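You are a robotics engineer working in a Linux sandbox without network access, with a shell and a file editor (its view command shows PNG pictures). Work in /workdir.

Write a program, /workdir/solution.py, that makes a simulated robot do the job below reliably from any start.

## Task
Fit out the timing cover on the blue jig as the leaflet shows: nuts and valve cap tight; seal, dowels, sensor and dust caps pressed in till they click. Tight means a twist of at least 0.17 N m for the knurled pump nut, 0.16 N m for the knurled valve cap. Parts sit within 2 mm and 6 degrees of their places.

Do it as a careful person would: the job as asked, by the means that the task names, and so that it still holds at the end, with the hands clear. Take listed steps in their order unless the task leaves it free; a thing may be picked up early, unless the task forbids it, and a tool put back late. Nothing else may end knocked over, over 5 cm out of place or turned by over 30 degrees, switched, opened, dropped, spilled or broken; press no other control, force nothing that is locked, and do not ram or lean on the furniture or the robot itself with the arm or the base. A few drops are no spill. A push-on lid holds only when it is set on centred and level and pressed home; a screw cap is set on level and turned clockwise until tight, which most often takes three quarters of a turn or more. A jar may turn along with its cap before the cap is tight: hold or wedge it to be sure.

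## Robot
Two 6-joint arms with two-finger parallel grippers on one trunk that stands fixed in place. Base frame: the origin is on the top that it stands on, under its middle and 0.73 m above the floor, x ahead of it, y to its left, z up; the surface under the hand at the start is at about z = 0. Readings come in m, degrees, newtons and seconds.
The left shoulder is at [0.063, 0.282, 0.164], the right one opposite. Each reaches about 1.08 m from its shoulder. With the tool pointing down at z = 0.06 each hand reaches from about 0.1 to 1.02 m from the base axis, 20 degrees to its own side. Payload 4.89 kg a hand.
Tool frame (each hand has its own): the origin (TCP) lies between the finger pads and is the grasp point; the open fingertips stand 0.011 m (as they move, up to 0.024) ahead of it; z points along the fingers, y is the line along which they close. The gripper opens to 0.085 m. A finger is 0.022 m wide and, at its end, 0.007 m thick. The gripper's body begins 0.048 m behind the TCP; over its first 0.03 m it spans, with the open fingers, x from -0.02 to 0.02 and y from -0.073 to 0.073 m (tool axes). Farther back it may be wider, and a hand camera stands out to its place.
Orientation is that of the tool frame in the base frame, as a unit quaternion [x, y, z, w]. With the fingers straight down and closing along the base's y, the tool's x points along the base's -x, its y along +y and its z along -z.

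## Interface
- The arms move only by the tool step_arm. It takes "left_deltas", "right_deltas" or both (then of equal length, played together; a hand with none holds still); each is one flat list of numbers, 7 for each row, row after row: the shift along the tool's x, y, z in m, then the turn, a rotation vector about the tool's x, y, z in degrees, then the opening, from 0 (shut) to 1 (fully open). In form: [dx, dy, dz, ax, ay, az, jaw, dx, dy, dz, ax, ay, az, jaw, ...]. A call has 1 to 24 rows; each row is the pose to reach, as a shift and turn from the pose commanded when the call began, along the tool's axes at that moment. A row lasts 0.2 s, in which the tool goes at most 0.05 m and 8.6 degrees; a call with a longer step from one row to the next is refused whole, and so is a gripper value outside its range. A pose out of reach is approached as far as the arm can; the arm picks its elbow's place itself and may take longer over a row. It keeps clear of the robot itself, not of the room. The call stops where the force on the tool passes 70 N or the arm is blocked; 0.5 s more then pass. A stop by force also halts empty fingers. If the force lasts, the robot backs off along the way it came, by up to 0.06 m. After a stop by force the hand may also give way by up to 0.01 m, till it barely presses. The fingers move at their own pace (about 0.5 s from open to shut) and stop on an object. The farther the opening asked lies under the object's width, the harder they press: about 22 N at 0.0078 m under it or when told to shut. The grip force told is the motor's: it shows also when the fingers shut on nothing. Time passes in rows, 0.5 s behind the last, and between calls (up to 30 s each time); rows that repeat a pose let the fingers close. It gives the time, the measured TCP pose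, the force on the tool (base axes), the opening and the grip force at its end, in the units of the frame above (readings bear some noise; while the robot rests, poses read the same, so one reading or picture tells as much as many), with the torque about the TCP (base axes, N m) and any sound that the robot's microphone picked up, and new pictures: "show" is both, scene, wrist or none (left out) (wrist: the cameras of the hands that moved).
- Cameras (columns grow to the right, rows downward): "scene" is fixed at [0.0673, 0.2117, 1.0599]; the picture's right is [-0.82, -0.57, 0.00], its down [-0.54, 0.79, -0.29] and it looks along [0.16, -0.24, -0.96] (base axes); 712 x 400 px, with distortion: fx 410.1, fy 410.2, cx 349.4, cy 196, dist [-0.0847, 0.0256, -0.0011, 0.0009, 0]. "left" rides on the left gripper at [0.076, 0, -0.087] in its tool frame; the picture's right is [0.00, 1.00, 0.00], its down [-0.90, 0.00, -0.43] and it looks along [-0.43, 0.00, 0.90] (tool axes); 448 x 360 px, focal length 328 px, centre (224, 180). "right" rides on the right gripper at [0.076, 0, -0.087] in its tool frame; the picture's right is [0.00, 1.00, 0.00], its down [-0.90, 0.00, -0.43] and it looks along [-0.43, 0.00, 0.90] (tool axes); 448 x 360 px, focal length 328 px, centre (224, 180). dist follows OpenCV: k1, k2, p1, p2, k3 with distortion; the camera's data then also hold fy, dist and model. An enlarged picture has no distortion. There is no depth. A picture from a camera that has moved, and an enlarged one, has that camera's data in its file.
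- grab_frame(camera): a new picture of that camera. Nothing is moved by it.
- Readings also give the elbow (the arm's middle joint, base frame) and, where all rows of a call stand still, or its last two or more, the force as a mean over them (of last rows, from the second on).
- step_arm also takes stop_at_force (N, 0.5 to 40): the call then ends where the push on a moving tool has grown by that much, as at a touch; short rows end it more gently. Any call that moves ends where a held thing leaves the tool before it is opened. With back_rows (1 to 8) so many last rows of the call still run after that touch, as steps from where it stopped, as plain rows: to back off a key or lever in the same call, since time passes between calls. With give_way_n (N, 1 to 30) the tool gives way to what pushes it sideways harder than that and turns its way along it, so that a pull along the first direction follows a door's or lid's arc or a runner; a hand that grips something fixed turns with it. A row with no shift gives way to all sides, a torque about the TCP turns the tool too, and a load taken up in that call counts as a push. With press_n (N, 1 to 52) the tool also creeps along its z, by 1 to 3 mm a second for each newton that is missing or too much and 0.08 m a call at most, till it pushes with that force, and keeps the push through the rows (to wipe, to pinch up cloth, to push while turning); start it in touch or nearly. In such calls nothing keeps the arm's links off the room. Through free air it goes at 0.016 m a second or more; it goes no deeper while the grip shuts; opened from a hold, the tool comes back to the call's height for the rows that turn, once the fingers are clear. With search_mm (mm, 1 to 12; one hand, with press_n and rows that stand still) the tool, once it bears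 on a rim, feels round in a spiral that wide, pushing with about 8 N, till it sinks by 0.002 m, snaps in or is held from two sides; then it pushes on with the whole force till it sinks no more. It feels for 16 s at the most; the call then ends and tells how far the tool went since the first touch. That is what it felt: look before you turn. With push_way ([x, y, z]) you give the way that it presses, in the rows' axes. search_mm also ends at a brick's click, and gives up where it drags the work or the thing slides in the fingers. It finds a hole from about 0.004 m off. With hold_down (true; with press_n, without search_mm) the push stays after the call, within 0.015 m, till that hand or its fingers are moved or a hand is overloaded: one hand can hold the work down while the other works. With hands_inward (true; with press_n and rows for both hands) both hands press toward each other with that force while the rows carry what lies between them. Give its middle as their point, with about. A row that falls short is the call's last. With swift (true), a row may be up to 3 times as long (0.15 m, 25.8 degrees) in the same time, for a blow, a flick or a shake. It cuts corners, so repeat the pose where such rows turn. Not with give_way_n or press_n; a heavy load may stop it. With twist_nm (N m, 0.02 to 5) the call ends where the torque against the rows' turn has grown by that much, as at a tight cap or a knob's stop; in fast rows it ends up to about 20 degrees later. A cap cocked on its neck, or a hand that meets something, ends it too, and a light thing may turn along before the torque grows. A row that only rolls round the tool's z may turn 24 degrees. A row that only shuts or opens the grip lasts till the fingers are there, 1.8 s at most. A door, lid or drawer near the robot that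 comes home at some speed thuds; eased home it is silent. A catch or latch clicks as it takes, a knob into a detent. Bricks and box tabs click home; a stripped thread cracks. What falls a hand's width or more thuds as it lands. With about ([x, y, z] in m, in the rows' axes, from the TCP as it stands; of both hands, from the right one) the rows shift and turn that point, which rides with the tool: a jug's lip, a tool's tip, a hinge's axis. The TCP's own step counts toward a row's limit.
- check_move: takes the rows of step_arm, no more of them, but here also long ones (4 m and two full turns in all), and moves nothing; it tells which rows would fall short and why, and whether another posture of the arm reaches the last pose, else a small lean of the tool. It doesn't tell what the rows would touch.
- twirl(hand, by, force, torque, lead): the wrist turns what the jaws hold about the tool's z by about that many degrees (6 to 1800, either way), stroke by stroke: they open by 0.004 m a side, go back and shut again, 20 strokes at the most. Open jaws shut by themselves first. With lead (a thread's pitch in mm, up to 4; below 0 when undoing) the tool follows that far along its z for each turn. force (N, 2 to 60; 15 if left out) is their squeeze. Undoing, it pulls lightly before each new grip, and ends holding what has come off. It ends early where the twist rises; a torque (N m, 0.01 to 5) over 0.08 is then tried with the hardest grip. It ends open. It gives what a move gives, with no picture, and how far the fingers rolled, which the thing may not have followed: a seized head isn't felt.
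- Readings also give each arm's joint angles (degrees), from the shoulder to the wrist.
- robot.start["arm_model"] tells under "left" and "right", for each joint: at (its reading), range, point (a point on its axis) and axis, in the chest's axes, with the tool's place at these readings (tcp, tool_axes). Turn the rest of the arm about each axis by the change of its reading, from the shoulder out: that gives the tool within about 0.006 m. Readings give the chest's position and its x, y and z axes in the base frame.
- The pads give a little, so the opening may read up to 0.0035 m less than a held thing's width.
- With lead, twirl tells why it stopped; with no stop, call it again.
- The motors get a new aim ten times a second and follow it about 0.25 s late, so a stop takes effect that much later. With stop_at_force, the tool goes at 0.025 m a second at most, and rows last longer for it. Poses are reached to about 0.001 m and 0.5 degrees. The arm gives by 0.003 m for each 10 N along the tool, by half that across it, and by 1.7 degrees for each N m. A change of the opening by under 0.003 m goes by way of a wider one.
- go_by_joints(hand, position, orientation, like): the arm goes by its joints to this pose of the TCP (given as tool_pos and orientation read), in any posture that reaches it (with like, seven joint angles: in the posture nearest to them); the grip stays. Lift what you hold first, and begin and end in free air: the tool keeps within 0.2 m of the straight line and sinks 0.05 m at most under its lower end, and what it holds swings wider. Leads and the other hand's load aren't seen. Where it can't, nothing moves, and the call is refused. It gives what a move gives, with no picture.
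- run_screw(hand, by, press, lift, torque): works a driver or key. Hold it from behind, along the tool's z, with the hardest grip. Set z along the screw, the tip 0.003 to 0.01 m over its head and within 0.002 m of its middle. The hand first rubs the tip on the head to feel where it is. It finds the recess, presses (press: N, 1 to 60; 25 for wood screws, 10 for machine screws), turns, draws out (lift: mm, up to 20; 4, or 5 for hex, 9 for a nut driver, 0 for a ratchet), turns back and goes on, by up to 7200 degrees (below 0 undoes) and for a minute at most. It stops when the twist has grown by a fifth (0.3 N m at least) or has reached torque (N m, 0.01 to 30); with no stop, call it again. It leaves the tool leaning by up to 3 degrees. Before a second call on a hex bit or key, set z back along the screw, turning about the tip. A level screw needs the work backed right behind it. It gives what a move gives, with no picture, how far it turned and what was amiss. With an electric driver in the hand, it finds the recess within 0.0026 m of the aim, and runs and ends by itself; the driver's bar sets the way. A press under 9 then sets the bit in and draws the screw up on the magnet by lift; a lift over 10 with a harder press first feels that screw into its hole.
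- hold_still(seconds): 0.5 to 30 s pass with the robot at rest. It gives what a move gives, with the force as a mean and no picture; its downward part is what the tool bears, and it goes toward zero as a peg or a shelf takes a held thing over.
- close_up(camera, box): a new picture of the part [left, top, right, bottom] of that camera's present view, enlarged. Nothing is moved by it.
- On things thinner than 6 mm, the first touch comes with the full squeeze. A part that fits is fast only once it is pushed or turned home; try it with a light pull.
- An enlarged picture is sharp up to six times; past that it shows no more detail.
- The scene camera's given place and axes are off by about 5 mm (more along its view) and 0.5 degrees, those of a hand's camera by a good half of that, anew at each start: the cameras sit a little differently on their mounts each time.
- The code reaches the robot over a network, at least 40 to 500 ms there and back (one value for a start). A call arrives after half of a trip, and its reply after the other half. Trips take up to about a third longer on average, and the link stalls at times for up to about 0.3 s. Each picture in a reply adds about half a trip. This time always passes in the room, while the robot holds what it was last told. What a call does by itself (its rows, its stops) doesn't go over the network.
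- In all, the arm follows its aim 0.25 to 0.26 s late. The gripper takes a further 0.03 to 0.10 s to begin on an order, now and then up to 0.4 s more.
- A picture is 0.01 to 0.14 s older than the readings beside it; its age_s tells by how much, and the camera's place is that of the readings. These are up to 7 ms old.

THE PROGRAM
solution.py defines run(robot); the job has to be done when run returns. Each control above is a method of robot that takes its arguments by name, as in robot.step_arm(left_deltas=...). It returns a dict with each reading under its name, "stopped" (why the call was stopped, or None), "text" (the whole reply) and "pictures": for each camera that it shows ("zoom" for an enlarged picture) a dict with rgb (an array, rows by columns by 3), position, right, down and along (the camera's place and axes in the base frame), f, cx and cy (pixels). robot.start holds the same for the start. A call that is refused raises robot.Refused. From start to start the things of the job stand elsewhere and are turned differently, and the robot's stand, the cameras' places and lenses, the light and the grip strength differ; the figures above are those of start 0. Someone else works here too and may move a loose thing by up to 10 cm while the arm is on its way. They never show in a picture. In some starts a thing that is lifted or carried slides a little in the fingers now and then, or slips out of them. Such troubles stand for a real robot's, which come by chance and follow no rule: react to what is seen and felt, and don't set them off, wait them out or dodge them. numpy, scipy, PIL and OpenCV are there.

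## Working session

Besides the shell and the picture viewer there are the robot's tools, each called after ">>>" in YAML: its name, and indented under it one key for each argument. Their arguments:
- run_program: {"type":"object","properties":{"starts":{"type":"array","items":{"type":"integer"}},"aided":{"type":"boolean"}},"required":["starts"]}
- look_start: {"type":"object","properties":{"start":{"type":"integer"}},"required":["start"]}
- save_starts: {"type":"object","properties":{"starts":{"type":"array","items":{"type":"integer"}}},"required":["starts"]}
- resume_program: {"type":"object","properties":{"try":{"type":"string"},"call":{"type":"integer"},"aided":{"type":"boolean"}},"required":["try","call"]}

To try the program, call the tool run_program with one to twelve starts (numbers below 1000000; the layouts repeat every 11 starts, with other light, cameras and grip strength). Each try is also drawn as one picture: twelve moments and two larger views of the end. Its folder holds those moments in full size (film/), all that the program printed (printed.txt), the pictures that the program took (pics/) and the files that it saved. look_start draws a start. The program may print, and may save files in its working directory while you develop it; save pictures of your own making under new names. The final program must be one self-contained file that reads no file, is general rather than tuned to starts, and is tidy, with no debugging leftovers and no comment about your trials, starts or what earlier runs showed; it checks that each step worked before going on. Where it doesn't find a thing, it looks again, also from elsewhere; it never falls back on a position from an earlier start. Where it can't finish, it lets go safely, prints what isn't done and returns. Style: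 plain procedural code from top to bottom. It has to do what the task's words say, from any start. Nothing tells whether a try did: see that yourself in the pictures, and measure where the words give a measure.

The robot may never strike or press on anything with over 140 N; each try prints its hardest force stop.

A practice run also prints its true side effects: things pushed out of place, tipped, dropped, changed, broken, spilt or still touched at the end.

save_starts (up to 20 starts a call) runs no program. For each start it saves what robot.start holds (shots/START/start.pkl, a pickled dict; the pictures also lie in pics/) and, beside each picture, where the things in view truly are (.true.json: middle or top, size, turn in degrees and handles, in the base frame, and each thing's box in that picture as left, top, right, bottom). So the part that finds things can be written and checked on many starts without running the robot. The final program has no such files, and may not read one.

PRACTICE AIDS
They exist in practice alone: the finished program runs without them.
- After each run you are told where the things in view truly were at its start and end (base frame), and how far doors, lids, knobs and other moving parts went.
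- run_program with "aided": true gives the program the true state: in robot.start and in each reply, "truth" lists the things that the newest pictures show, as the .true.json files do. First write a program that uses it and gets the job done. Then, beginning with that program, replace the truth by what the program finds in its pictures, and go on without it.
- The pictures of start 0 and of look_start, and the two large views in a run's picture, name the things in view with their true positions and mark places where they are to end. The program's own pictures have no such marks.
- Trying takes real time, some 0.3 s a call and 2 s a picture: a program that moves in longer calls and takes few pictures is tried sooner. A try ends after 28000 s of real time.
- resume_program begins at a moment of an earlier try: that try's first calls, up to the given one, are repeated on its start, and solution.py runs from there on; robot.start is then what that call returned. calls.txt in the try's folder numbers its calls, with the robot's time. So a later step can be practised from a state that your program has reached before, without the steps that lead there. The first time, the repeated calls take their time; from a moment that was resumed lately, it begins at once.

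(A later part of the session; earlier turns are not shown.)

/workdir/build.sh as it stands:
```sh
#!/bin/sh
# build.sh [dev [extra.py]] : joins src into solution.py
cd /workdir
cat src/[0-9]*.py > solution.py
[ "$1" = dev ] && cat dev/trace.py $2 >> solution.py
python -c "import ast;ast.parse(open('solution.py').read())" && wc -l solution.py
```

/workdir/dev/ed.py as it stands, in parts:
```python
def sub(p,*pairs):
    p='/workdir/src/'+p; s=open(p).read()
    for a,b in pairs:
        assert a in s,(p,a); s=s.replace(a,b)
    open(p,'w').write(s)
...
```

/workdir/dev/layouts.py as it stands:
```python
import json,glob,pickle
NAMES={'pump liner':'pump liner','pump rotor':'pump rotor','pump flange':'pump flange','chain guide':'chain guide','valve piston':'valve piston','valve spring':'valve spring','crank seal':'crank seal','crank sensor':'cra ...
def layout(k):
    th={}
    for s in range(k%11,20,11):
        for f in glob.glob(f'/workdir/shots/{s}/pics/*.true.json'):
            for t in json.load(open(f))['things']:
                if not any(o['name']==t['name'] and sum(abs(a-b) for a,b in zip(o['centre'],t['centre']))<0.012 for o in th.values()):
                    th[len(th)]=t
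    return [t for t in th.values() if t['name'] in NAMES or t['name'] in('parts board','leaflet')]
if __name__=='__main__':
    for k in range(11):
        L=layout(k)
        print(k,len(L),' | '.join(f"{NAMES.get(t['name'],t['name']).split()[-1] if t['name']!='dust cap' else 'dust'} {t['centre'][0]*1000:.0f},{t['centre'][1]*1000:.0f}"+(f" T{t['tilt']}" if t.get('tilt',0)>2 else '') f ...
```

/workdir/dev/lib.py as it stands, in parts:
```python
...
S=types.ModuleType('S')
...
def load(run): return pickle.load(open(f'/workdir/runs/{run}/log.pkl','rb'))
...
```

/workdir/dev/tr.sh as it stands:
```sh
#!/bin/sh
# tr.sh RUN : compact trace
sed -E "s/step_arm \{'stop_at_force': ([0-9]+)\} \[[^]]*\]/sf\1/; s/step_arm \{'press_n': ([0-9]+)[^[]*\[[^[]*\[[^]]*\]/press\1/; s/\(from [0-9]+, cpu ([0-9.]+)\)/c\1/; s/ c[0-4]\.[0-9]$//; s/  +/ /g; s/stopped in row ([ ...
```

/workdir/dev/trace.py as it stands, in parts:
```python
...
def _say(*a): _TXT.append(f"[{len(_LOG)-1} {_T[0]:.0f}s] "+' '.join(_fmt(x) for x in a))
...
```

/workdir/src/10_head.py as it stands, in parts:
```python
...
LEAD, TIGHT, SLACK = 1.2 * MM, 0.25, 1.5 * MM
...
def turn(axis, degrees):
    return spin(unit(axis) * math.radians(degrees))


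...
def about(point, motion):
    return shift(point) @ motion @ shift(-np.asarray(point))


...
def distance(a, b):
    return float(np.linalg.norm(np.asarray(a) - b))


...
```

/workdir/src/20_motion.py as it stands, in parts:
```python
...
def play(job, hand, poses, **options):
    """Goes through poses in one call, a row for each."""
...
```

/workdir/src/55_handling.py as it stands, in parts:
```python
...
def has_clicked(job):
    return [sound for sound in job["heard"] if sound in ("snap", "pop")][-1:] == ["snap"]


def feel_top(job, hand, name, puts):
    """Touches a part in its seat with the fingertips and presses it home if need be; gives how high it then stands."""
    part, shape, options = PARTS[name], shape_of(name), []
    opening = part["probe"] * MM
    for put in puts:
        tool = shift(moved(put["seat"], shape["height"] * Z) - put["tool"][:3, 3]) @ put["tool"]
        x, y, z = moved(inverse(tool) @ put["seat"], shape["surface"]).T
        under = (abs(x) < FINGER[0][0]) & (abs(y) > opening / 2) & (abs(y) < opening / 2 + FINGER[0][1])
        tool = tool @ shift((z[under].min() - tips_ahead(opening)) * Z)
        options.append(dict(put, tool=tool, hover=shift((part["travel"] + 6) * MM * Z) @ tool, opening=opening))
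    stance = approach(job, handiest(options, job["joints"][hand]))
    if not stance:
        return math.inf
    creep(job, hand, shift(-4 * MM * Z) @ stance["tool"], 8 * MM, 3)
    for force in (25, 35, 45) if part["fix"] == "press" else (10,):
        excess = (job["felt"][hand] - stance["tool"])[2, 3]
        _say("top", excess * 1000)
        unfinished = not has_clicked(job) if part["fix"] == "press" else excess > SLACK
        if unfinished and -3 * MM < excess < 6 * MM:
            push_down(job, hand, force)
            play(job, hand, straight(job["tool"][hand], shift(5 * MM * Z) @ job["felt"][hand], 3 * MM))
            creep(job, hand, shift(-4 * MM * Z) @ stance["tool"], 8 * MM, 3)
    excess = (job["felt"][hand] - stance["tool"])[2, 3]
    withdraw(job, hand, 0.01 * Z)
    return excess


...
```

View /workdir/runs/012_start33/film.png

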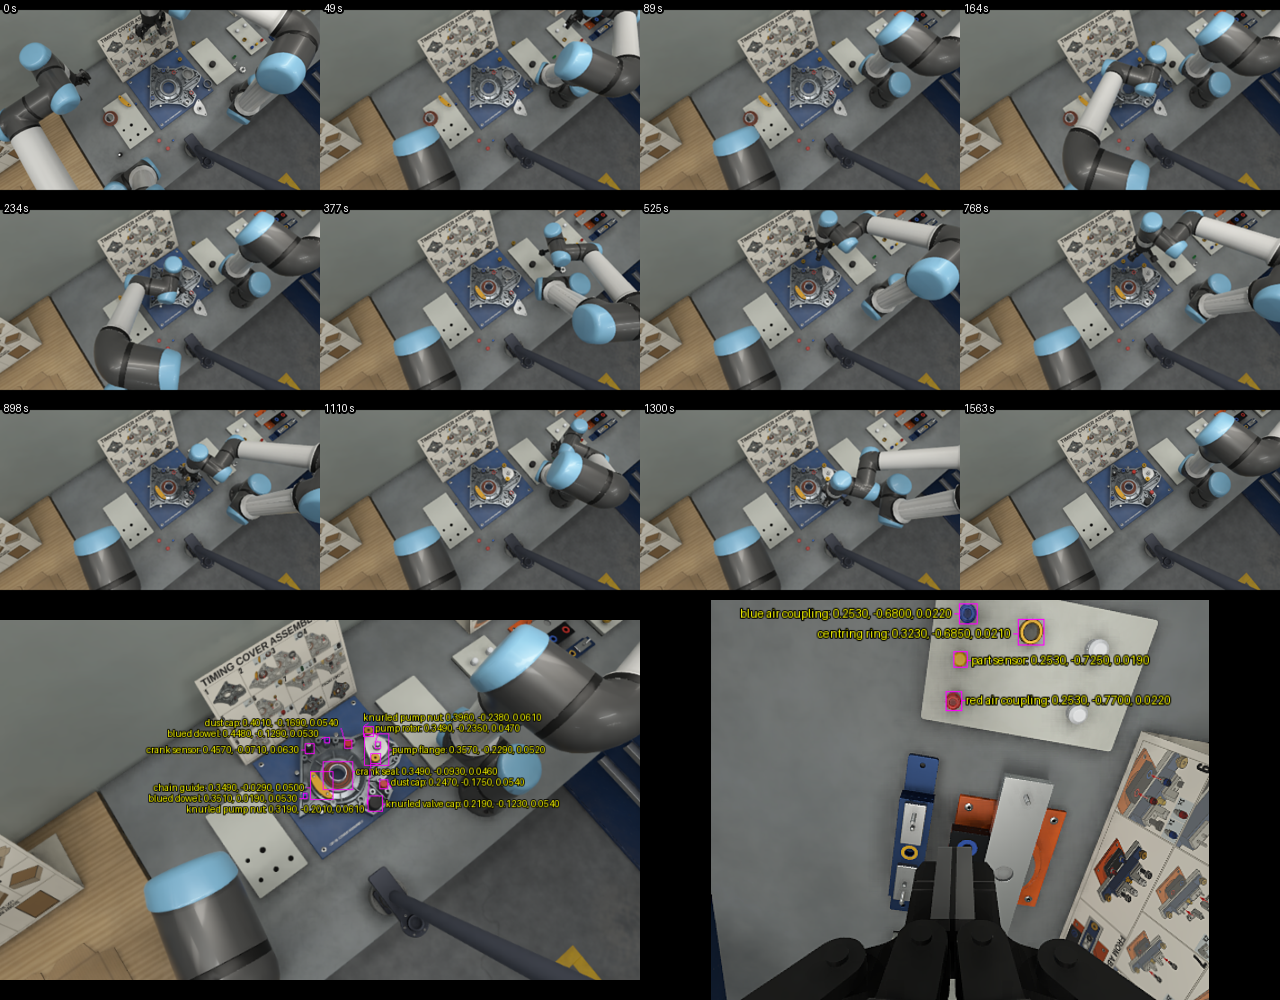

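```bash
cd /workdir && dev/tr.sh 012_start33 200
```

```text
 | 113 spot_parts -> [<chain guide 0.82 [433.8, 159.6, 21.7] T2.5>, <crank seal 0.88 [400.9, 274.1, 29.9] T0.0>, <pump nut 0.67 [495.0, -400.9, 13.0] T0.0>, <pump nut 0.76 [452.2, -256.0, 25.0] T0.0>, <v
113 >> fit_step crank seal [0, 0, 31.5000] | 119 inspect <crank seal 0.88 [400.9, 274.1, 29.9] T0.0> -> <crank seal 0.82 [400.9, 274.0, 29.9] T0.0> | 119 <plan left pitch0 grip0.0 cost0.9 put0.8 drop0.0 stroke150> ..68] | 130 hold 0.5626 [-0.1, -0.0, 0.0] [-0.2, 0.2, 5.1] | 130 check_hold left -> True | 132 stop [-0.0, -0.3, 9.1] | 134 stop [-0.9, 0.6, 9.2] | 136 stop [-0.4, -1.2, 9.5] | 138 stop [0.5, 0.1, 8.3] | 140 stop [-1.4, -0.6, 9.3] | 142 stop [0.3, -0.7, 9.5] | 144 stop [0.2, 0.6, 9.2] | 146 stop [-1.0, 0.2, 8.9] | 148 stop [0.7, 0.7, 9.1] | 150 stop [-0.7, 0.5, 9.1] | 151 press10 F [0.7, 0.5, 1.1] Tz -0.0400 w 0.0491  | heard: snap | row6 sank | 151 searched [-0.0, 0.4, -1.9] | 3x 157 top 0.4961 | 158 feel_top left crank seal [{} ..34] -> 0.0005 | 158 install <plan left pitch0 grip0.0 cost0.9 put0.8 drop0.0 stroke150> -> True | 158 fit_step crank seal [0, 0, 31.5000] -> True
158 >> fit_step chain guide [0, 63.4000, 42.8000] | 164 inspect <chain guide 0.82 [433.8, 159.6, 21.7] T2.5> -> <chain guide 0.89 [434.1, 159.6, 22.0] T0.0> | 164 <plan left pitch0 grip0.0 cost2.7 put2.4 drop0.0 stroke0> ..4] | 175 hold 0.8767 [0.0, 0.0, -0.0] [-0.0, 0.0, -0.1] | 175 check_hold left -> True | 177 stop [1.1, -0.6, 15.4] | 179 stop [-0.8, 0.8, 14.9] | 181 stop [-0.4, 0.4, 9.5] | 182 press10 F [0.2, 0.5, 0.3] Tz 0.0100 w 0.0246  | row6 sank | 182 searched [0.8, 0.4, 0.2] | 188 top 0.6667 | 189 feel_top left chain guide [{}] -> 0.0007 | 189 install <plan left pitch0 grip0.0 cost2.7 put2.4 drop0.0 stroke0> -> True | 189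 fit_step chain guide [0, 63.4000, 42.8000] -> True
189 >> fit_step pump liner [0, -142, 25] | 8x 192 check: the arm would meet the robot's body | 208 inspect <pump liner 0.75 [235.6, -293.7, 22.9] T0.0> -> <pump liner 0.68 [234.9, -293.8, 21.5] T0.0> | 208 <plan right pitch-15 grip11.4 cost19.6 put6.4 drop0.012 stroke10> ..408] c16.4 | 219 hold 0.6513 [-0.4, -0.1, 0.0] [-0.0, -0.4, -1.1] | 219 check_hold right -> True | 221 stop [0.0, -0.1, 0.1] | 227 top -0.1366 | 228 feel_top right pump liner [{} ..17] -> -0.0001 | 228 install <plan right pitch-15 grip11.4 cost19.6 put6.4 drop0.012 stroke10> -> True | 228 fit_step pump liner [0, -142, 25] -> True c21.5
228 >> fit_step pump rotor [0, -142, 25] | 237 inspect <pump rotor 0.75 [178.8, -532.0, 22.0] T0.0> -> <pump rotor 0.67 [178.7, -532.1, 22.0] T0.0> | 237 <plan right pitch-15 grip9.0 cost18.6 put7.4 drop0.0 stroke20> ..208] c7.2 | 248 hold 0.5085 [-0.2, -0.1, -0.1] [0.0, -1.1, 0.0] | 248 check_hold right -> True | 250 stop [0.1, -0.6, -0.5] | 256 top -0.2417 | 257 feel_top right pump rotor [{} ..8] -> -0.0002 | 257 install <plan right pitch-15 grip9.0 cost18.6 put7.4 drop0.0 stroke20> -> True | 257 fit_step pump rotor [0, -142, 25] -> True c11.9
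257 >> fit_step pump flange [0, -142, 43.3000] | 266 inspect <pump flange 0.74 [150.4, -163.6, 16.7] T8.7> -> <pump flange 0.76 [150.4, -163.5, 16.6] T7.7> | 266 <plan right pitch0 grip0.0 cost4.2 put3.2 drop0.0 stroke50> ..32] | 278 hold 0.8240 [0.3, -0.2, -0.1] [0.1, -0.5, -1.9] | 278 check_hold right -> True | 280 stop [-0.7, -0.4, 9.8] | 283 stop [-0.7, 0.3, 0.0] | 289 top 0.2576 | 290 feel_top right pump flange [{}] -> 0.0003 | 290 install <plan right pitch0 grip0.0 cost4.2 put3.2 drop0.0 stroke50> -> True | 290 fit_step pump flange [0, -142, 43.3000] -> True c6.6
290 >> fit_step pump nut [47, -145, 48.3000] | 296 inspect <pump nut 0.76 [452.2, -256.0, 25.0] T0.0> -> <pump nut 0.83 [452.2, -256.1, 25.1] T0.0> | 296 <plan right pitch0 grip0.0 cost0.4 put0.2 drop0.0 stroke150> ..68] | 302 pick_up -> False | 308 inspect <pump nut 0.83 [452.2, -256.1, 25.1] T0.0> -> None | 314 inspect <pump nut 0.67 [495.0, -400.9, 13.0] T0.0> -> <pump nut 0.86 [494.8, -400.9, 13.1] T0.0> | 314 <plan right pitch0 grip0.0 cost2.8 put0.4 drop0.0 stroke150> ..8] | 325 hold 0.8985 [-0.1, -0.1, -0.2] [-0.1, -0.1, 0.4] | 325 check_hold right -> True | 327 stop [-0.2, -0.1, -1.2] | 384 step_arm {'twist_nm': 0.25} [396.2, -238.2, 83.6] F [-0.4, -0.5, 0.6] Tz -0.1600 w 0.0230 row17 the torque grew by the amount asked | 388 step_arm {'twist_nm': 0.25} [395.6, -238.0, 84.4] F [2.1, 1.0, 0.2] Tz -0.1100 w 0.0231 row18 the torque grew by the amount asked | 388 screw_home right pump nut {} -> True | 394 top 0.1667 | 395 feel_top right pump nut [{} ..30] -> 0.0002 | 395 install <plan right pitch0 grip0.0 cost2.8 put0.4 drop0.0 stroke150> -> True | 395 fit_step pump nut [47, -145, 48.3000] -> True c7.0
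395 >> fit_step pump nut [-30, -108, 48.3000] | 408 spot_parts -> [<pump nut 0.72 [499.7, -167.7, 25.1] T0.0>] | 414 inspect <pump nut 0.72 [499.7, -167.7, 25.1] T0.0> -> <pump nut 0.81 [499.5, -167.6, 25.1] T0.0> | 414 <plan right pitch0 grip0.0 cost0.7 put0.5 drop0.0 stroke150> ..56] | 425 hold 0.8475 [0.3, -0.1, -0.1] [0.1, -0.0, 0.0] | 425 check_hold right -> True | 427 stop [-0.3, -0.4, 6.7] | 429 stop [-1.4, -0.7, 7.6] | 431 stop [0.2, -0.3, 0.0] | 492 step_arm {'twist_nm': 0.25} [318.8, -201.4, 82.7] F [-0.3, -0.5, 0.5] Tz 0.0400 w 0.0235 row3 the torque grew by the amount asked | 496 step_arm {'twist_nm': 0.25} [319.0, -201.2, 84.8] F [-0.2, 0.1, -0.3] Tz -0.1200 w 0.0230 row6 the torque grew by the amount asked | 496 screw_home right pump nut {} -> True | 502 top 0.3667 | 503 feel_top right pump nut [{} ..30] -> 0.0004 | 503 install <plan right pitch0 grip0.0 cost0.7 put0.5 drop0.0 stroke150> -> True | 503 fit_step pump nut [-30, -108, 48.3000] -> True c5.8
503 >> fit_step valve piston [-130, -30, 18.3000] | 513 inspect <valve piston 0.70 [232.8, -519.2, 21.0] T0.0> -> <valve piston 0.60 [233.2, -518.9, 21.0] T0.0> | 513 <plan right pitch-15 grip9.0 cost18.2 put7.4 drop0.007 stroke0> ..278] c7.8 | 524 hold 0.6861 [-0.0, -0.1, -0.2] [-0.0, 1.8, 1.3] | 524 check_hold right -> True | 527 stop [0.1, 0.1, 0.5] | 533 top 0.0452 | 534 feel_top right valve piston [{} ..33] -> 0.0000 | 534 install <plan right pitch-15 grip9.0 cost18.2 put7.4 drop0.007 stroke0> -> True | 534 fit_step valve piston [-130, -30, 18.3000] -> True c11.6
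534 >> fit_step valve spring [-130, -30, 30.4000] | 543 inspect <valve spring 0.66 [272.0, -550.1, 14.0] T0.0> -> <valve spring 0.77 [272.1, -549.9, 13.9] T0.0> | 543 <plan right pitch0 grip0.7 cost4.2 put3.5 drop0.002 stroke140> ..68] | 554 hold 0.7766 [0.3, -0.2, -0.4] [0.3, -0.6, 5.1] | 554 check_hold right -> True | 557 stop [-0.9, 1.1, -0.1] | 563 top 0.0506 | 564 feel_top right valve spring [{} ..34] -> 0.0001 | 564 install <plan right pitch0 grip0.7 cost4.2 put3.5 drop0.002 stroke140> -> True | 564 fit_step valve spring [-130, -30, 30.4000] -> True
564 >> fit_step valve cap [-130, -30, 41.5000] | 570 inspect <valve cap 1.05 [313.0, -397.8, 27.5] T0.0> -> <valve cap 1.04 [313.1, -398.1, 27.5] T0.0> | 570 <plan right pitch0 grip0.0 cost3.3 put3.1 drop0.0 stroke150> ..68] | 581 hold 1.0199 [-0.0, -0.1, -0.1] [0.0, -0.9, 0.1] | 581 check_hold right -> True | 583 stop [-0.1, -1.2, 4.0] | 585 stop [-0.5, 0.2, 4.1] | 587 stop [-0.6, -0.5, 3.9] | 588 press10 F [0.1, 0.9, 0.8] Tz -0.0200 w 0.0355  | row6 sank | 588 searched [0.2, 0.1, -0.7] | 617 step_arm {'twist_nm': 0.25} [219.7, -123.2, 74.2] F [0.7, 0.1, 0.1] Tz -0.2300 w 0.0357 row4 the torque grew by the amount asked | 621 step_arm {'twist_nm': 0.25} [219.0, -123.1, 72.4] F [-0.4, 0.5, -0.1] Tz -0.2300 w 0.0351 row2 the torque grew by the amount asked | 621 screw_home right valve cap {} -> True | 627 top 0.8667 | 628 feel_top right valve cap [{} ..30] -> 0.0009 | 628 install <plan right pitch0 grip0.0 cost3.3 put3.1 drop0.0 stroke150> -> True | 628 fit_step valve cap [-130, -30, 41.5000] -> True
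628 >> fit_step dowel [99, -36, 40.6000] | 636 inspect <dowel 0.90 [99.5, 64.4, 13.0] T0.0> -> <dowel 0.90 [99.7, 64.2, 12.9] T0.0> | 636 <plan left pitch0 grip1.6 cost7.7 put0.8 drop0.0 stroke120> ..56] c6.3 | 647 hold 0.8393 [-0.2, -0.0, 0.2] [0.3, 0.3, -1.4] | 647 check_hold left -> True | 649 stop [1.0, -0.2, 7.4] | 650 press10 F [-0.6, 0.5, 0.3] Tz 0.0000 w 0.0120  | row6 sank | 650 searched [0.2, -0.1, 1.0] | 656 top 4.1667 | 657 press25 F [-3.1, 4.8, 25.3] Tz -0.0300 w 0.0000 heard: snap | 2x 659 top -0.3333 | 660 feel_top left dowel [{} ..34] -> -0.0003 | 660 install <plan left pitch0 grip1.6 cost7.7 put0.8 drop0.0 stroke120> -> True | 660 fit_step dowel [99, -36, 40.6000] -> True c8.6
660 >> fit_step dowel [2, 112, 40.6000] | 666 inspect <dowel 0.63 [386.1, 111.1, 12.9] T0.0> -> <dowel 0.83 [385.7, 110.6, 12.9] T0.0> | 666 <plan left pitch0 grip1.5 cost1.9 put0.2 drop0.0 stroke10> ..68] | 677 hold 0.9185 [0.2, -0.0, -0.0] [0.4, 0.7, -7.5] | 677 check_hold left -> True | 679 stop [0.3, -0.1, 7.1] | 680 press10 F [-0.7, 0.8, 0.8] Tz -0.0300 w 0.0121  | row6 sank | 680 searched [0.7, -1.2, -2.2] | 686 top 3.1667 | 687 press25 F [-5.2, 5.1, 25.0] Tz 0.0000 w 0.0001 heard: snap | 2x 689 top -0.4333 | 690 feel_top left dowel [{} ..34] -> -0.0004 | 690 install <plan left pitch0 grip1.5 cost1.9 put0.2 drop0.0 stroke10> -> True | 690 fit_step dowel [2, 112, 40.6000] -> True
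690 >> fit_step crank sensor [108, 22, 41.4000] | 697 inspect <crank sensor 0.66 [206.1, 338.3, 21.5] T0.0> -> <crank sensor 0.85 [206.2, 338.3, 21.5] T0.0> | 697 <plan left pitch-15 grip9.2 cost18.5 put7.4 drop0.0 stroke150> ..92] c6.5 | 708 hold 0.5742 [-0.5, -0.0, 0.1] [0.0, 0.4, -0.6] | 708 check_hold left -> True | 710 stop [-0.0, -0.3, 5.5] | 711 press10 F [0.2, 0.5, 0.0] Tz -0.0300 w 0.0202  | heard: snap | row6 sank | 711 searched [0.1, -0.2, -3.0] | 3x 717 top 0.0799 | 718 feel_top left crank sensor [{} ..33] -> 0.0001 | 718 install <plan left pitch-15 grip9.2 cost18.5 put7.4 drop0.0 stroke150> -> True | 718 fit_step crank sensor [108, 22, 41.4000] -> True c8.6
718 >> fit_step dust cap [52, -76, 42.3000] | 724 inspect <dust cap 0.85 [143.0, 126.2, 11.2] T0.0> -> <dust cap 0.89 [143.4, 126.4, 11.2] T0.0> | 724 <plan left pitch0 grip0.0 cost1.1 put0.9 drop0.0 stroke150> ..68] | 735 hold 0.7993 [0.3, 0.0, -0.1] [-0.1, -1.1, -2.1] | 735 check_hold left -> True | 737 stop [0.4, -0.2, -1.7] | 743 sf3 F [0.8, 0.9, 0.7] Tz 0.0200 w 0.0001 heard: snap | row12 touch | 3x 743 top 0.8667 | 744 feel_top left dust cap [{} ..34] -> 0.0009 | 744 install <plan left pitch0 grip0.0 cost1.1 put0.9 drop0.0 stroke150> -> True | 744 fit_step dust cap [52, -76, 42.3000] -> True
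744 >> fit_step dust cap [-102, -82, 42.3000] | 750 inspect <dust cap 0.81 [82.0, 113.0, 11.2] T0.0> -> <dust cap 0.88 [82.5, 113.2, 11.2] T0.0> | 750 <plan left pitch0 grip0.0 cost1.1 put0.7 drop0.0 stroke140> ..38] | 761 hold 0.7826 [-0.6, -0.0, 0.2] [-0.1, 0.7, -0.7] | 761 check_hold left -> True | 763 stop [0.1, 0.1, -1.5] | 769 sf3 F [0.5, -0.3, -0.3] Tz 0.0300 w 0.0001 heard: snap | row12 touch | 3x 769 top 1.0667 | 770 feel_top left dust cap [{} ..34] -> 0.0011 | 770 install <plan left pitch0 grip0.0 cost1.1 put0.7 drop0.0 stroke140> -> True | 770 fit_step dust cap [-102, -82, 42.3000] -> True
```

```bash
cd /workdir && cat dev/lib.py | head -60; cat > dev/q1.py <<'E'
from lib import *
for run in sys.argv[1:]:
    log=load(run); out=[]
    for i,(n,k,r,_) in enumerate(log):
        if 'twist_nm' in k:
            h='left' if 'left_deltas' in k else 'right'; p=log[i-1][2]
            ang=np.degrees((S.Rotation.from_quat(r[h+'_orientation'])*S.Rotation.from_quat(p[h+'_orientation']).inv()).as_rotvec())[2]
            out.append(f"{i}:{p[h+'_torque'][2]:+.2f}>{r[h+'_torque'][2]:+.2f}"+(f" STOP{ang:.0f} g{r[h+'_grasp_force']}" if r['stopped'] else ''))
            if 'twist_nm' not in log[i+4][1]: print(run,len(out),*out[-5:],sep=' | '); out=[]
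E
cd dev; python q1.py 012_start33 012_start41 012_start38; python - <<'E'
import pickle,collections
log=pickle.load(open('/workdir/runs/012_start33/log.pkl','rb')); T=collections.Counter(); N=collections.Counter()
for n,k,r,t in log: key=n+(' twist' if 'twist_nm' in k else ' sf' if 'stop_at_force' in k else ' press' if 'press_n' in k else ''); T[key]+=t; N[key]+=1
print({k:(N[k],round(T[k])) for k in T})
E
```

```text
"""Loads src/*.py into one module S; helpers to turn logs into views."""
import glob,types,pickle,time,sys
import numpy as np,cv2
from util import sheet
from layouts import NAMES,layout
S=types.ModuleType('S')
for f in sorted(glob.glob('/workdir/src/[0-9]*.py')):
    exec(compile(open(f).read(),f,'exec'),S.__dict__)
MM=S.MM
def load(run): return pickle.load(open(f'/workdir/runs/{run}/log.pkl','rb'))
def blank_job(): return dict(tool={},felt={},force={},heard=[],offsets={h:[] for h in S.HANDS},joints={},width={},lens={h:dict(mount=S.MOUNT,scale=1.0,grey=None) for h in S.HANDS})
S._say=lambda *a:None
def oldviews(run,log=None):
    log=log or load(run); job=blank_job(); out=[]
    for i,(n,k,r,_) in enumerate(log):
        S.noted(job,r)
        if n in('grab_frame','close_up') and k['camera']!='scene':
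            hand=k['camera']; p=list(r['pictures'].values())[0]
            v=S.view_from(job,hand,S.given_tool(job,hand,p),p['f'],np.array([p['cx'],p['cy']]))
            out.append(dict(v,rgb=np.float32(p['rgb']),zoom=n=='close_up',call=i,truth=r.get('truth') or [],thing=k.get('thing')))
    return job,out
def overlay(view,parts,centre,radius,size=220,gain=None):
    """Crop around centre with the parts' edges drawn."""
    c=S.project(view,centre); depth=(centre-view['camera'][:3,3])@view['camera'][:3,2]; h=radius/max(depth,.02)*view['f']; k=size/2/h
    M=np.array([[k,0,size/2-.5-k*c[0]],[0,k,size/2-.5-k*c[1]]])
    g=gain or 120/np.mean(view['grey'])
    im=np.uint8(np.clip(cv2.warpAffine(view['rgb'],M,(size,size),flags=cv2.INTER_CUBIC)*g,0,255))
    for name,pose in parts:
        pts,runs,outl,_=S.aspect_in(view,name,pose)
        for p,o in zip(S.project(view,pts)@M[:,:2].T+M[:,2],outl):
            if 0<=p[0]<size-1 and 0<=p[1]<size-1: im[int(p[1]+.5),int(p[0]+.5)]=(0,255,0) if o else (255,0,255)
    return im
def events(run): return pickle.load(open(f'/workdir/runs/{run}/events.pkl','rb'))
def truth_of(log,upto=None):
    th=[]
    for n,k,r,_ in log[:upto]:
        for t in r.get('truth') or []:
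            if t['name'] in NAMES:
                th=[o for o in th if not(o['name']==t['name'] and S.distance(o['centre'],t['centre'])<.015)]+[t]
    return th
def tilt(p): return S.angle_between(p[:3,2],S.Z)
def report(found,truth,quiet=True):
    used=set(); good=[]
    for f in found:
        m=S.middle_of(f['name'],f['pose'])
        k=min(range(len(truth)),key=lambda k:S.distance(truth[k]['centre'],m)); t=truth[k]; d=S.distance(t['centre'],m)*1000
        ok=NAMES[t['name']]==f['name'] and d<20
        if ok: used.add(k); good.append(f['score'])
        dt=abs(tilt(f['pose'])-t['tilt'])
        if not ok or not quiet or (dt>12 and not(S.PARTS[f['name']].get('reversible') and dt>168)): print('   ','ok ' if ok else 'BAD',f"{f['name']:13s} {f['score']:.2f}",np.round(m*1000),f"T{tilt(f['pose']):.0f} | {t['name']} d{d:.0f} T{t['tilt']}")
    for k,t in enumerate(truth):
        if k not in used: print('    MISS',t['name'],t['centre'],t['tilt'])
    print('    ok',len(good),'scores',np.round(sorted(good)[:5],2))
012_start33 | 16 | 372:-0.01>+0.02 | 376:+0.01>+0.03 | 380:-0.01>+0.05 | 384:-0.01>-0.16 STOP-112 g21.0 | 388:+0.08>-0.11 STOP-24 g20.9
012_start33 | 17 | 480:-0.01>+0.04 | 484:-0.03>-0.01 | 488:+0.02>+0.10 | 492:+0.07>+0.04 STOP-10 g20.9 | 496:-0.03>-0.12 STOP-6 g20.7
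012_start33 | 9 | 605:-0.01>+0.03 | 609:+0.02>+0.03 | 613:-0.01>+0.02 | 617:-0.02>-0.23 STOP-23 g20.5 | 621:+0.00>-0.23 STOP-1 g20.8
012_start41 | 16 | 387:-0.01>-0.02 | 391:+0.01>+0.03 | 395:+0.02>-0.02 | 399:-0.03>-0.14 STOP-99 g25.0 | 403:-0.04>-0.12 STOP-10 g24.7
012_start41 | 16 | 479:-0.01>+0.03 | 483:-0.05>+0.05 | 487:+0.01>+0.00 | 491:+0.01>-0.19 STOP-147 g24.8 | 495:+0.00>-0.13 STOP-12 g24.9
012_start41 | 9 | 602:+0.01>+0.00 | 606:-0.03>+0.00 | 610:+0.05>+0.07 | 614:-0.02>-0.22 STOP-26 g25.4 | 618:+0.02>-0.11 STOP-1 g25.1
012_start38 | 16 | 399:-0.01>+0.01 | 403:+0.04>+0.02 | 407:+0.04>+0.01 | 411:-0.02>-0.11 STOP-87 g40.4 | 415:+0.15>-0.09 STOP-4 g40.2
012_start38 | 16 | 489:+0.00>+0.04 | 493:+0.03>+0.01 | 497:+0.01>-0.03 | 501:-0.05>-0.07 STOP-92 g39.7 | 505:-0.02>-0.08 STOP-7 g40.5
012_start38 | 9 | 608:+0.02>+0.02 | 612:-0.01>+0.00 | 616:+0.03>+0.01 | 620:+0.01>-0.26 STOP-23 g39.4 | 624:-0.02>-0.22 STOP-1 g39.8
{'start': (1, 0), 'check_move': (136, 183), 'step_arm': (290, 812), 'grab_frame': (38, 47), 'close_up': (70, 66), 'step_arm sf': (189, 603), 'step_arm press': (8, 62), 'step_arm twist': (42, 423)}
```

```bash
cd /workdir && cat > dev/an.sh <<'E'
#!/bin/sh
# an.sh RUN.. : anomalies only, one line per step
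for r in "$@"; do echo "== $r"; python /workdir/dev/an.py $r; done
E
chmod +x dev/an.sh; cat > dev/an.py <<'E'
import sys,re
L=open(f'/workdir/runs/{sys.argv[1]}/trace.txt').read().split('\n'); out=[]; cur=['survey']; stops=0; last=None
def add(s):
    m=re.match(r'(.*?)(\*(\d+))?$',cur[-1])
    if m[1]==s: cur[-1]=f'{s}*{int(m[3] or 1)+1}'
    else: cur.append(s)
for l in L:
    m=re.match(r'\[(\d+) (\d+)s\] +(.*)',l)
    if not m:
        if l.strip(): add(l.strip()[-90:])
        continue
    n,t,s=m.groups(); w=s.split()[0]
    if s.startswith('>> fit_step'): out.append(cur); cur=[re.match(r'>> fit_step (?:\w+ )?([a-z]+) \[',s)[1].upper()+'@'+n]
    elif w=='spot_parts': add(f"spot{s.count('<')}")
    elif w=='inspect':
        r=s.split('->')[1]
        if 'None' in r: add('inspNone')
        else:
            sc,T=re.search(r' ([\d.]+) \[.*T([\d.]+)',r).groups()
            if float(sc)<.62 or float(T)>12: add(f'i{sc}T{float(T):.0f}')
    elif w=='plans_for':
        p=re.search(r'<plan (\w)\w+ pitch(-?\d+) grip\S+ cost(\d+)\S+ put\S+ drop(\S+)',s)
        if not p: add('NOPLAN')
        elif p[4]=='None' or int(p[3])>21: add(f"{'bench' if p[4]=='None' else 'plan'}{p[1].upper()}{p[2]}c{p[3]}")
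    elif w in('pick_up','check_hold','set_in','screw_home','install','fit_step') and '-> False' in s: add(f'{w}FAIL@{n}')
    elif w=='put_down': add('put')
    elif w=='stop': add('.')
    elif w=='searched': add('S')
    elif w=='check:': add('chk')
    elif w=='REFUSED': add(s[:80])
    elif w=='feel_top':
        v=float(re.search(r'-> (\S+)',s)[1])*1000
        if abs(v)>.95: add(f'top{v:.1f}')
    elif w=='step_arm':
        h=re.search(r'heard: ([^|]*)',s)
        if h and h[1].strip()!='snap': add(h[1].strip()+'@'+n)
        st=re.search(r'stopped in row \d+ \(\w+ hand\): ([^;|]*)',s)
        if st and not re.match('touch|the torque grew|it sank',st[1]): add(f'<{st[1][:40]}>@{n}')
    elif w=='note': add(s[5:])
out.append(cur)
print(' | '.join(' '.join(c) for c in out if c[1:] not in(['.'],['.','S'],['.*2'])))
E
dev/an.sh 012_start33 012_start41 012_start38
```

```text
== 012_start33
survey spot15 | SEAL@113 .*10 S | GUIDE@158 .*3 S | LINER@189 chk*8 . | NUT@290 pick_upFAIL@302 inspNone . | NUT@395 spot1 .*3 | PISTON@503 i0.60T0 . | CAP@564 .*3 S | CAP@744 . top1.1
== 012_start41
survey spot15 | GUIDE@151 planL-45c42 .*3 S | LINER@185 .*3 S | ROTOR@222 inspNone spot2 check_holdFAIL@258 installFAIL@258 put i0.58T0 . | PISTON@502 i0.59T0 .*3 S | SENSOR@687 planL-30c29 . S
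== 012_start38
survey spot15 | LINER@162 .*3 | ROTOR@198 i0.58T27 pick_upFAIL@213 inspNone spot4 . | FLANGE@258 i0.76T17 planR-45c43 .*3 S . S set_inFAIL@286 installFAIL@287 put spot1 i0.67T15 . | CAP@727 . top1.0 | CAP@755 planL-15c22 . top-1.2
```

View /workdir/pics/e2.png

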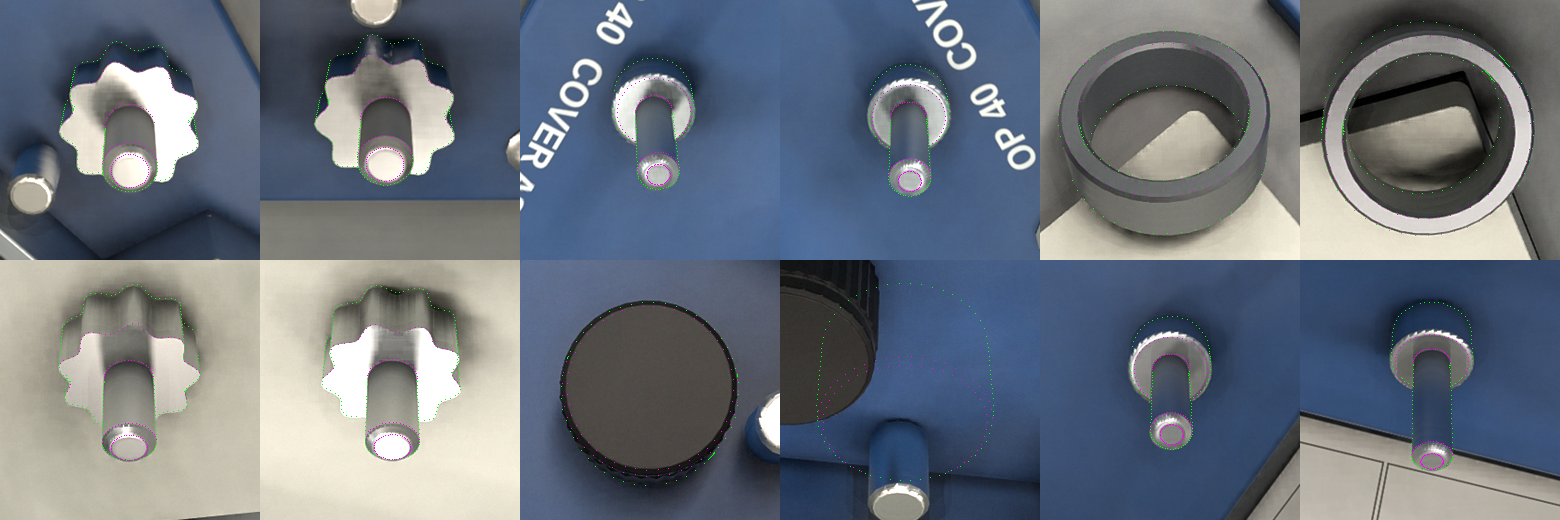

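```bash
cd /workdir && cat > dev/x4.py <<'E'

_screw=screw_home
def screw_home(job,hand,name,put):
    ok=_screw(job,hand,name,put)
    if ok and abs(job['station'][1,3]-0.007)<0.01 and len(job['fitted'])!=5:
        out=[]
        for k in range(24):
            t=job['tool'][hand]; step=1.5 if k<12 else 4
            r=play(job,hand,[about(put['seat'][:3,3],turn(Z,-step))@t]*3,show='wrist' if k%3==0 else 'none')
            yaw=[x['yaw'] if 'yaw' in x else x.get('turn') for x in r.get('truth') or [] if distance(x['centre'][:2],put['seat'][:2,3])<.004 and 'knurled' in x['name']] if k%3==0 else ''
            out.append(f"{r[hand+'_torque'][2]:.2f}{yaw}{r.get('heard','')}")
        _say('note','TORQUE',*out)
    return ok
E
python - <<'E'
import pickle
log=pickle.load(open('/workdir/runs/012_start33/log.pkl','rb'))
print(log[0][2]['truth'][0]); print(log[388][2]['text'][-900:])
E
cd dev; python - <<'E'
from ed import *
sub('55_handling.py',("""        unfinished = not has_clicked(job) if part["fix"] == "press" else excess > SLACK
""","""        unfinished = force == 25 or not has_clicked(job) if part["fix"] == "press" else excess > SLACK
"""))
E
cat ed.py
```

```text
{'name': 'pump liner', 'centre': [0.235, -0.294, 0.021], 'size': [0.053, 0.053, 0.018], 'yaw': 52.0, 'tilt': 0, 'foot_top_z': [0.012, 0.03]}
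t: 751.6
left_tool_pos: [0.259, 0.7689, 0.3687]
left_orientation: [-0.644, 0.765, -0.001, 0.002]
left_contact_force: [0.2, -0.4, 0.2]
left_torque: [0.0, 0.0, 0.02]
left_gripper_width: 0.0002
left_grasp_force: 16.7
left_joint angles: [-80.0, -15.3, 0.0, 100.0, 84.7, 89.7, 0.1]
left_elbow: [0.047, 0.3071, 0.5732]
right_tool_pos: [0.3956, -0.238, 0.0844]
right_orientation: [0.031, 1.0, 0.0, 0.0]
right_contact_force: [2.1, 1.0, 0.2]
right_torque: [-0.08, 0.03, -0.11]
right_gripper_width: 0.0231
right_grasp_force: 20.9
right_joint angles: [7.9, -4.7, 0.0, 136.5, 131.8, 90.0, 11.4]
right_elbow: [0.024, -0.42, 0.5911]
right joints allow a turn about the tool's z of: [160.0, -180.0]
chest position: [0.0002, 0.0001, 0.164]
chest axes: [[1.0, 0.0, 0.0], [0.0, 1.0, 0.0], [0.0, 0.0, 1.0]]
stopped in row 18 (right hand): the torque grew by the amount asked; the commanded pose is now the measured one
def sub(p,*pairs):
    p='/workdir/src/'+p; s=open(p).read()
    for a,b in pairs:
        assert a in s,(p,a); s=s.replace(a,b)
    open(p,'w').write(s)
def redef(p,name,text):
    p='/workdir/src/'+p; s=open(p).read(); a=s.index('def '+name+'('); b=s.find('\n\n\n',a)
    open(p,'w').write(s[:a]+text.strip('\n')+(s[b:] if b>0 else '\n'))
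```

```bash
cd /workdir && ./build.sh dev dev/x4.py
```

```text
1947 solution.py
```

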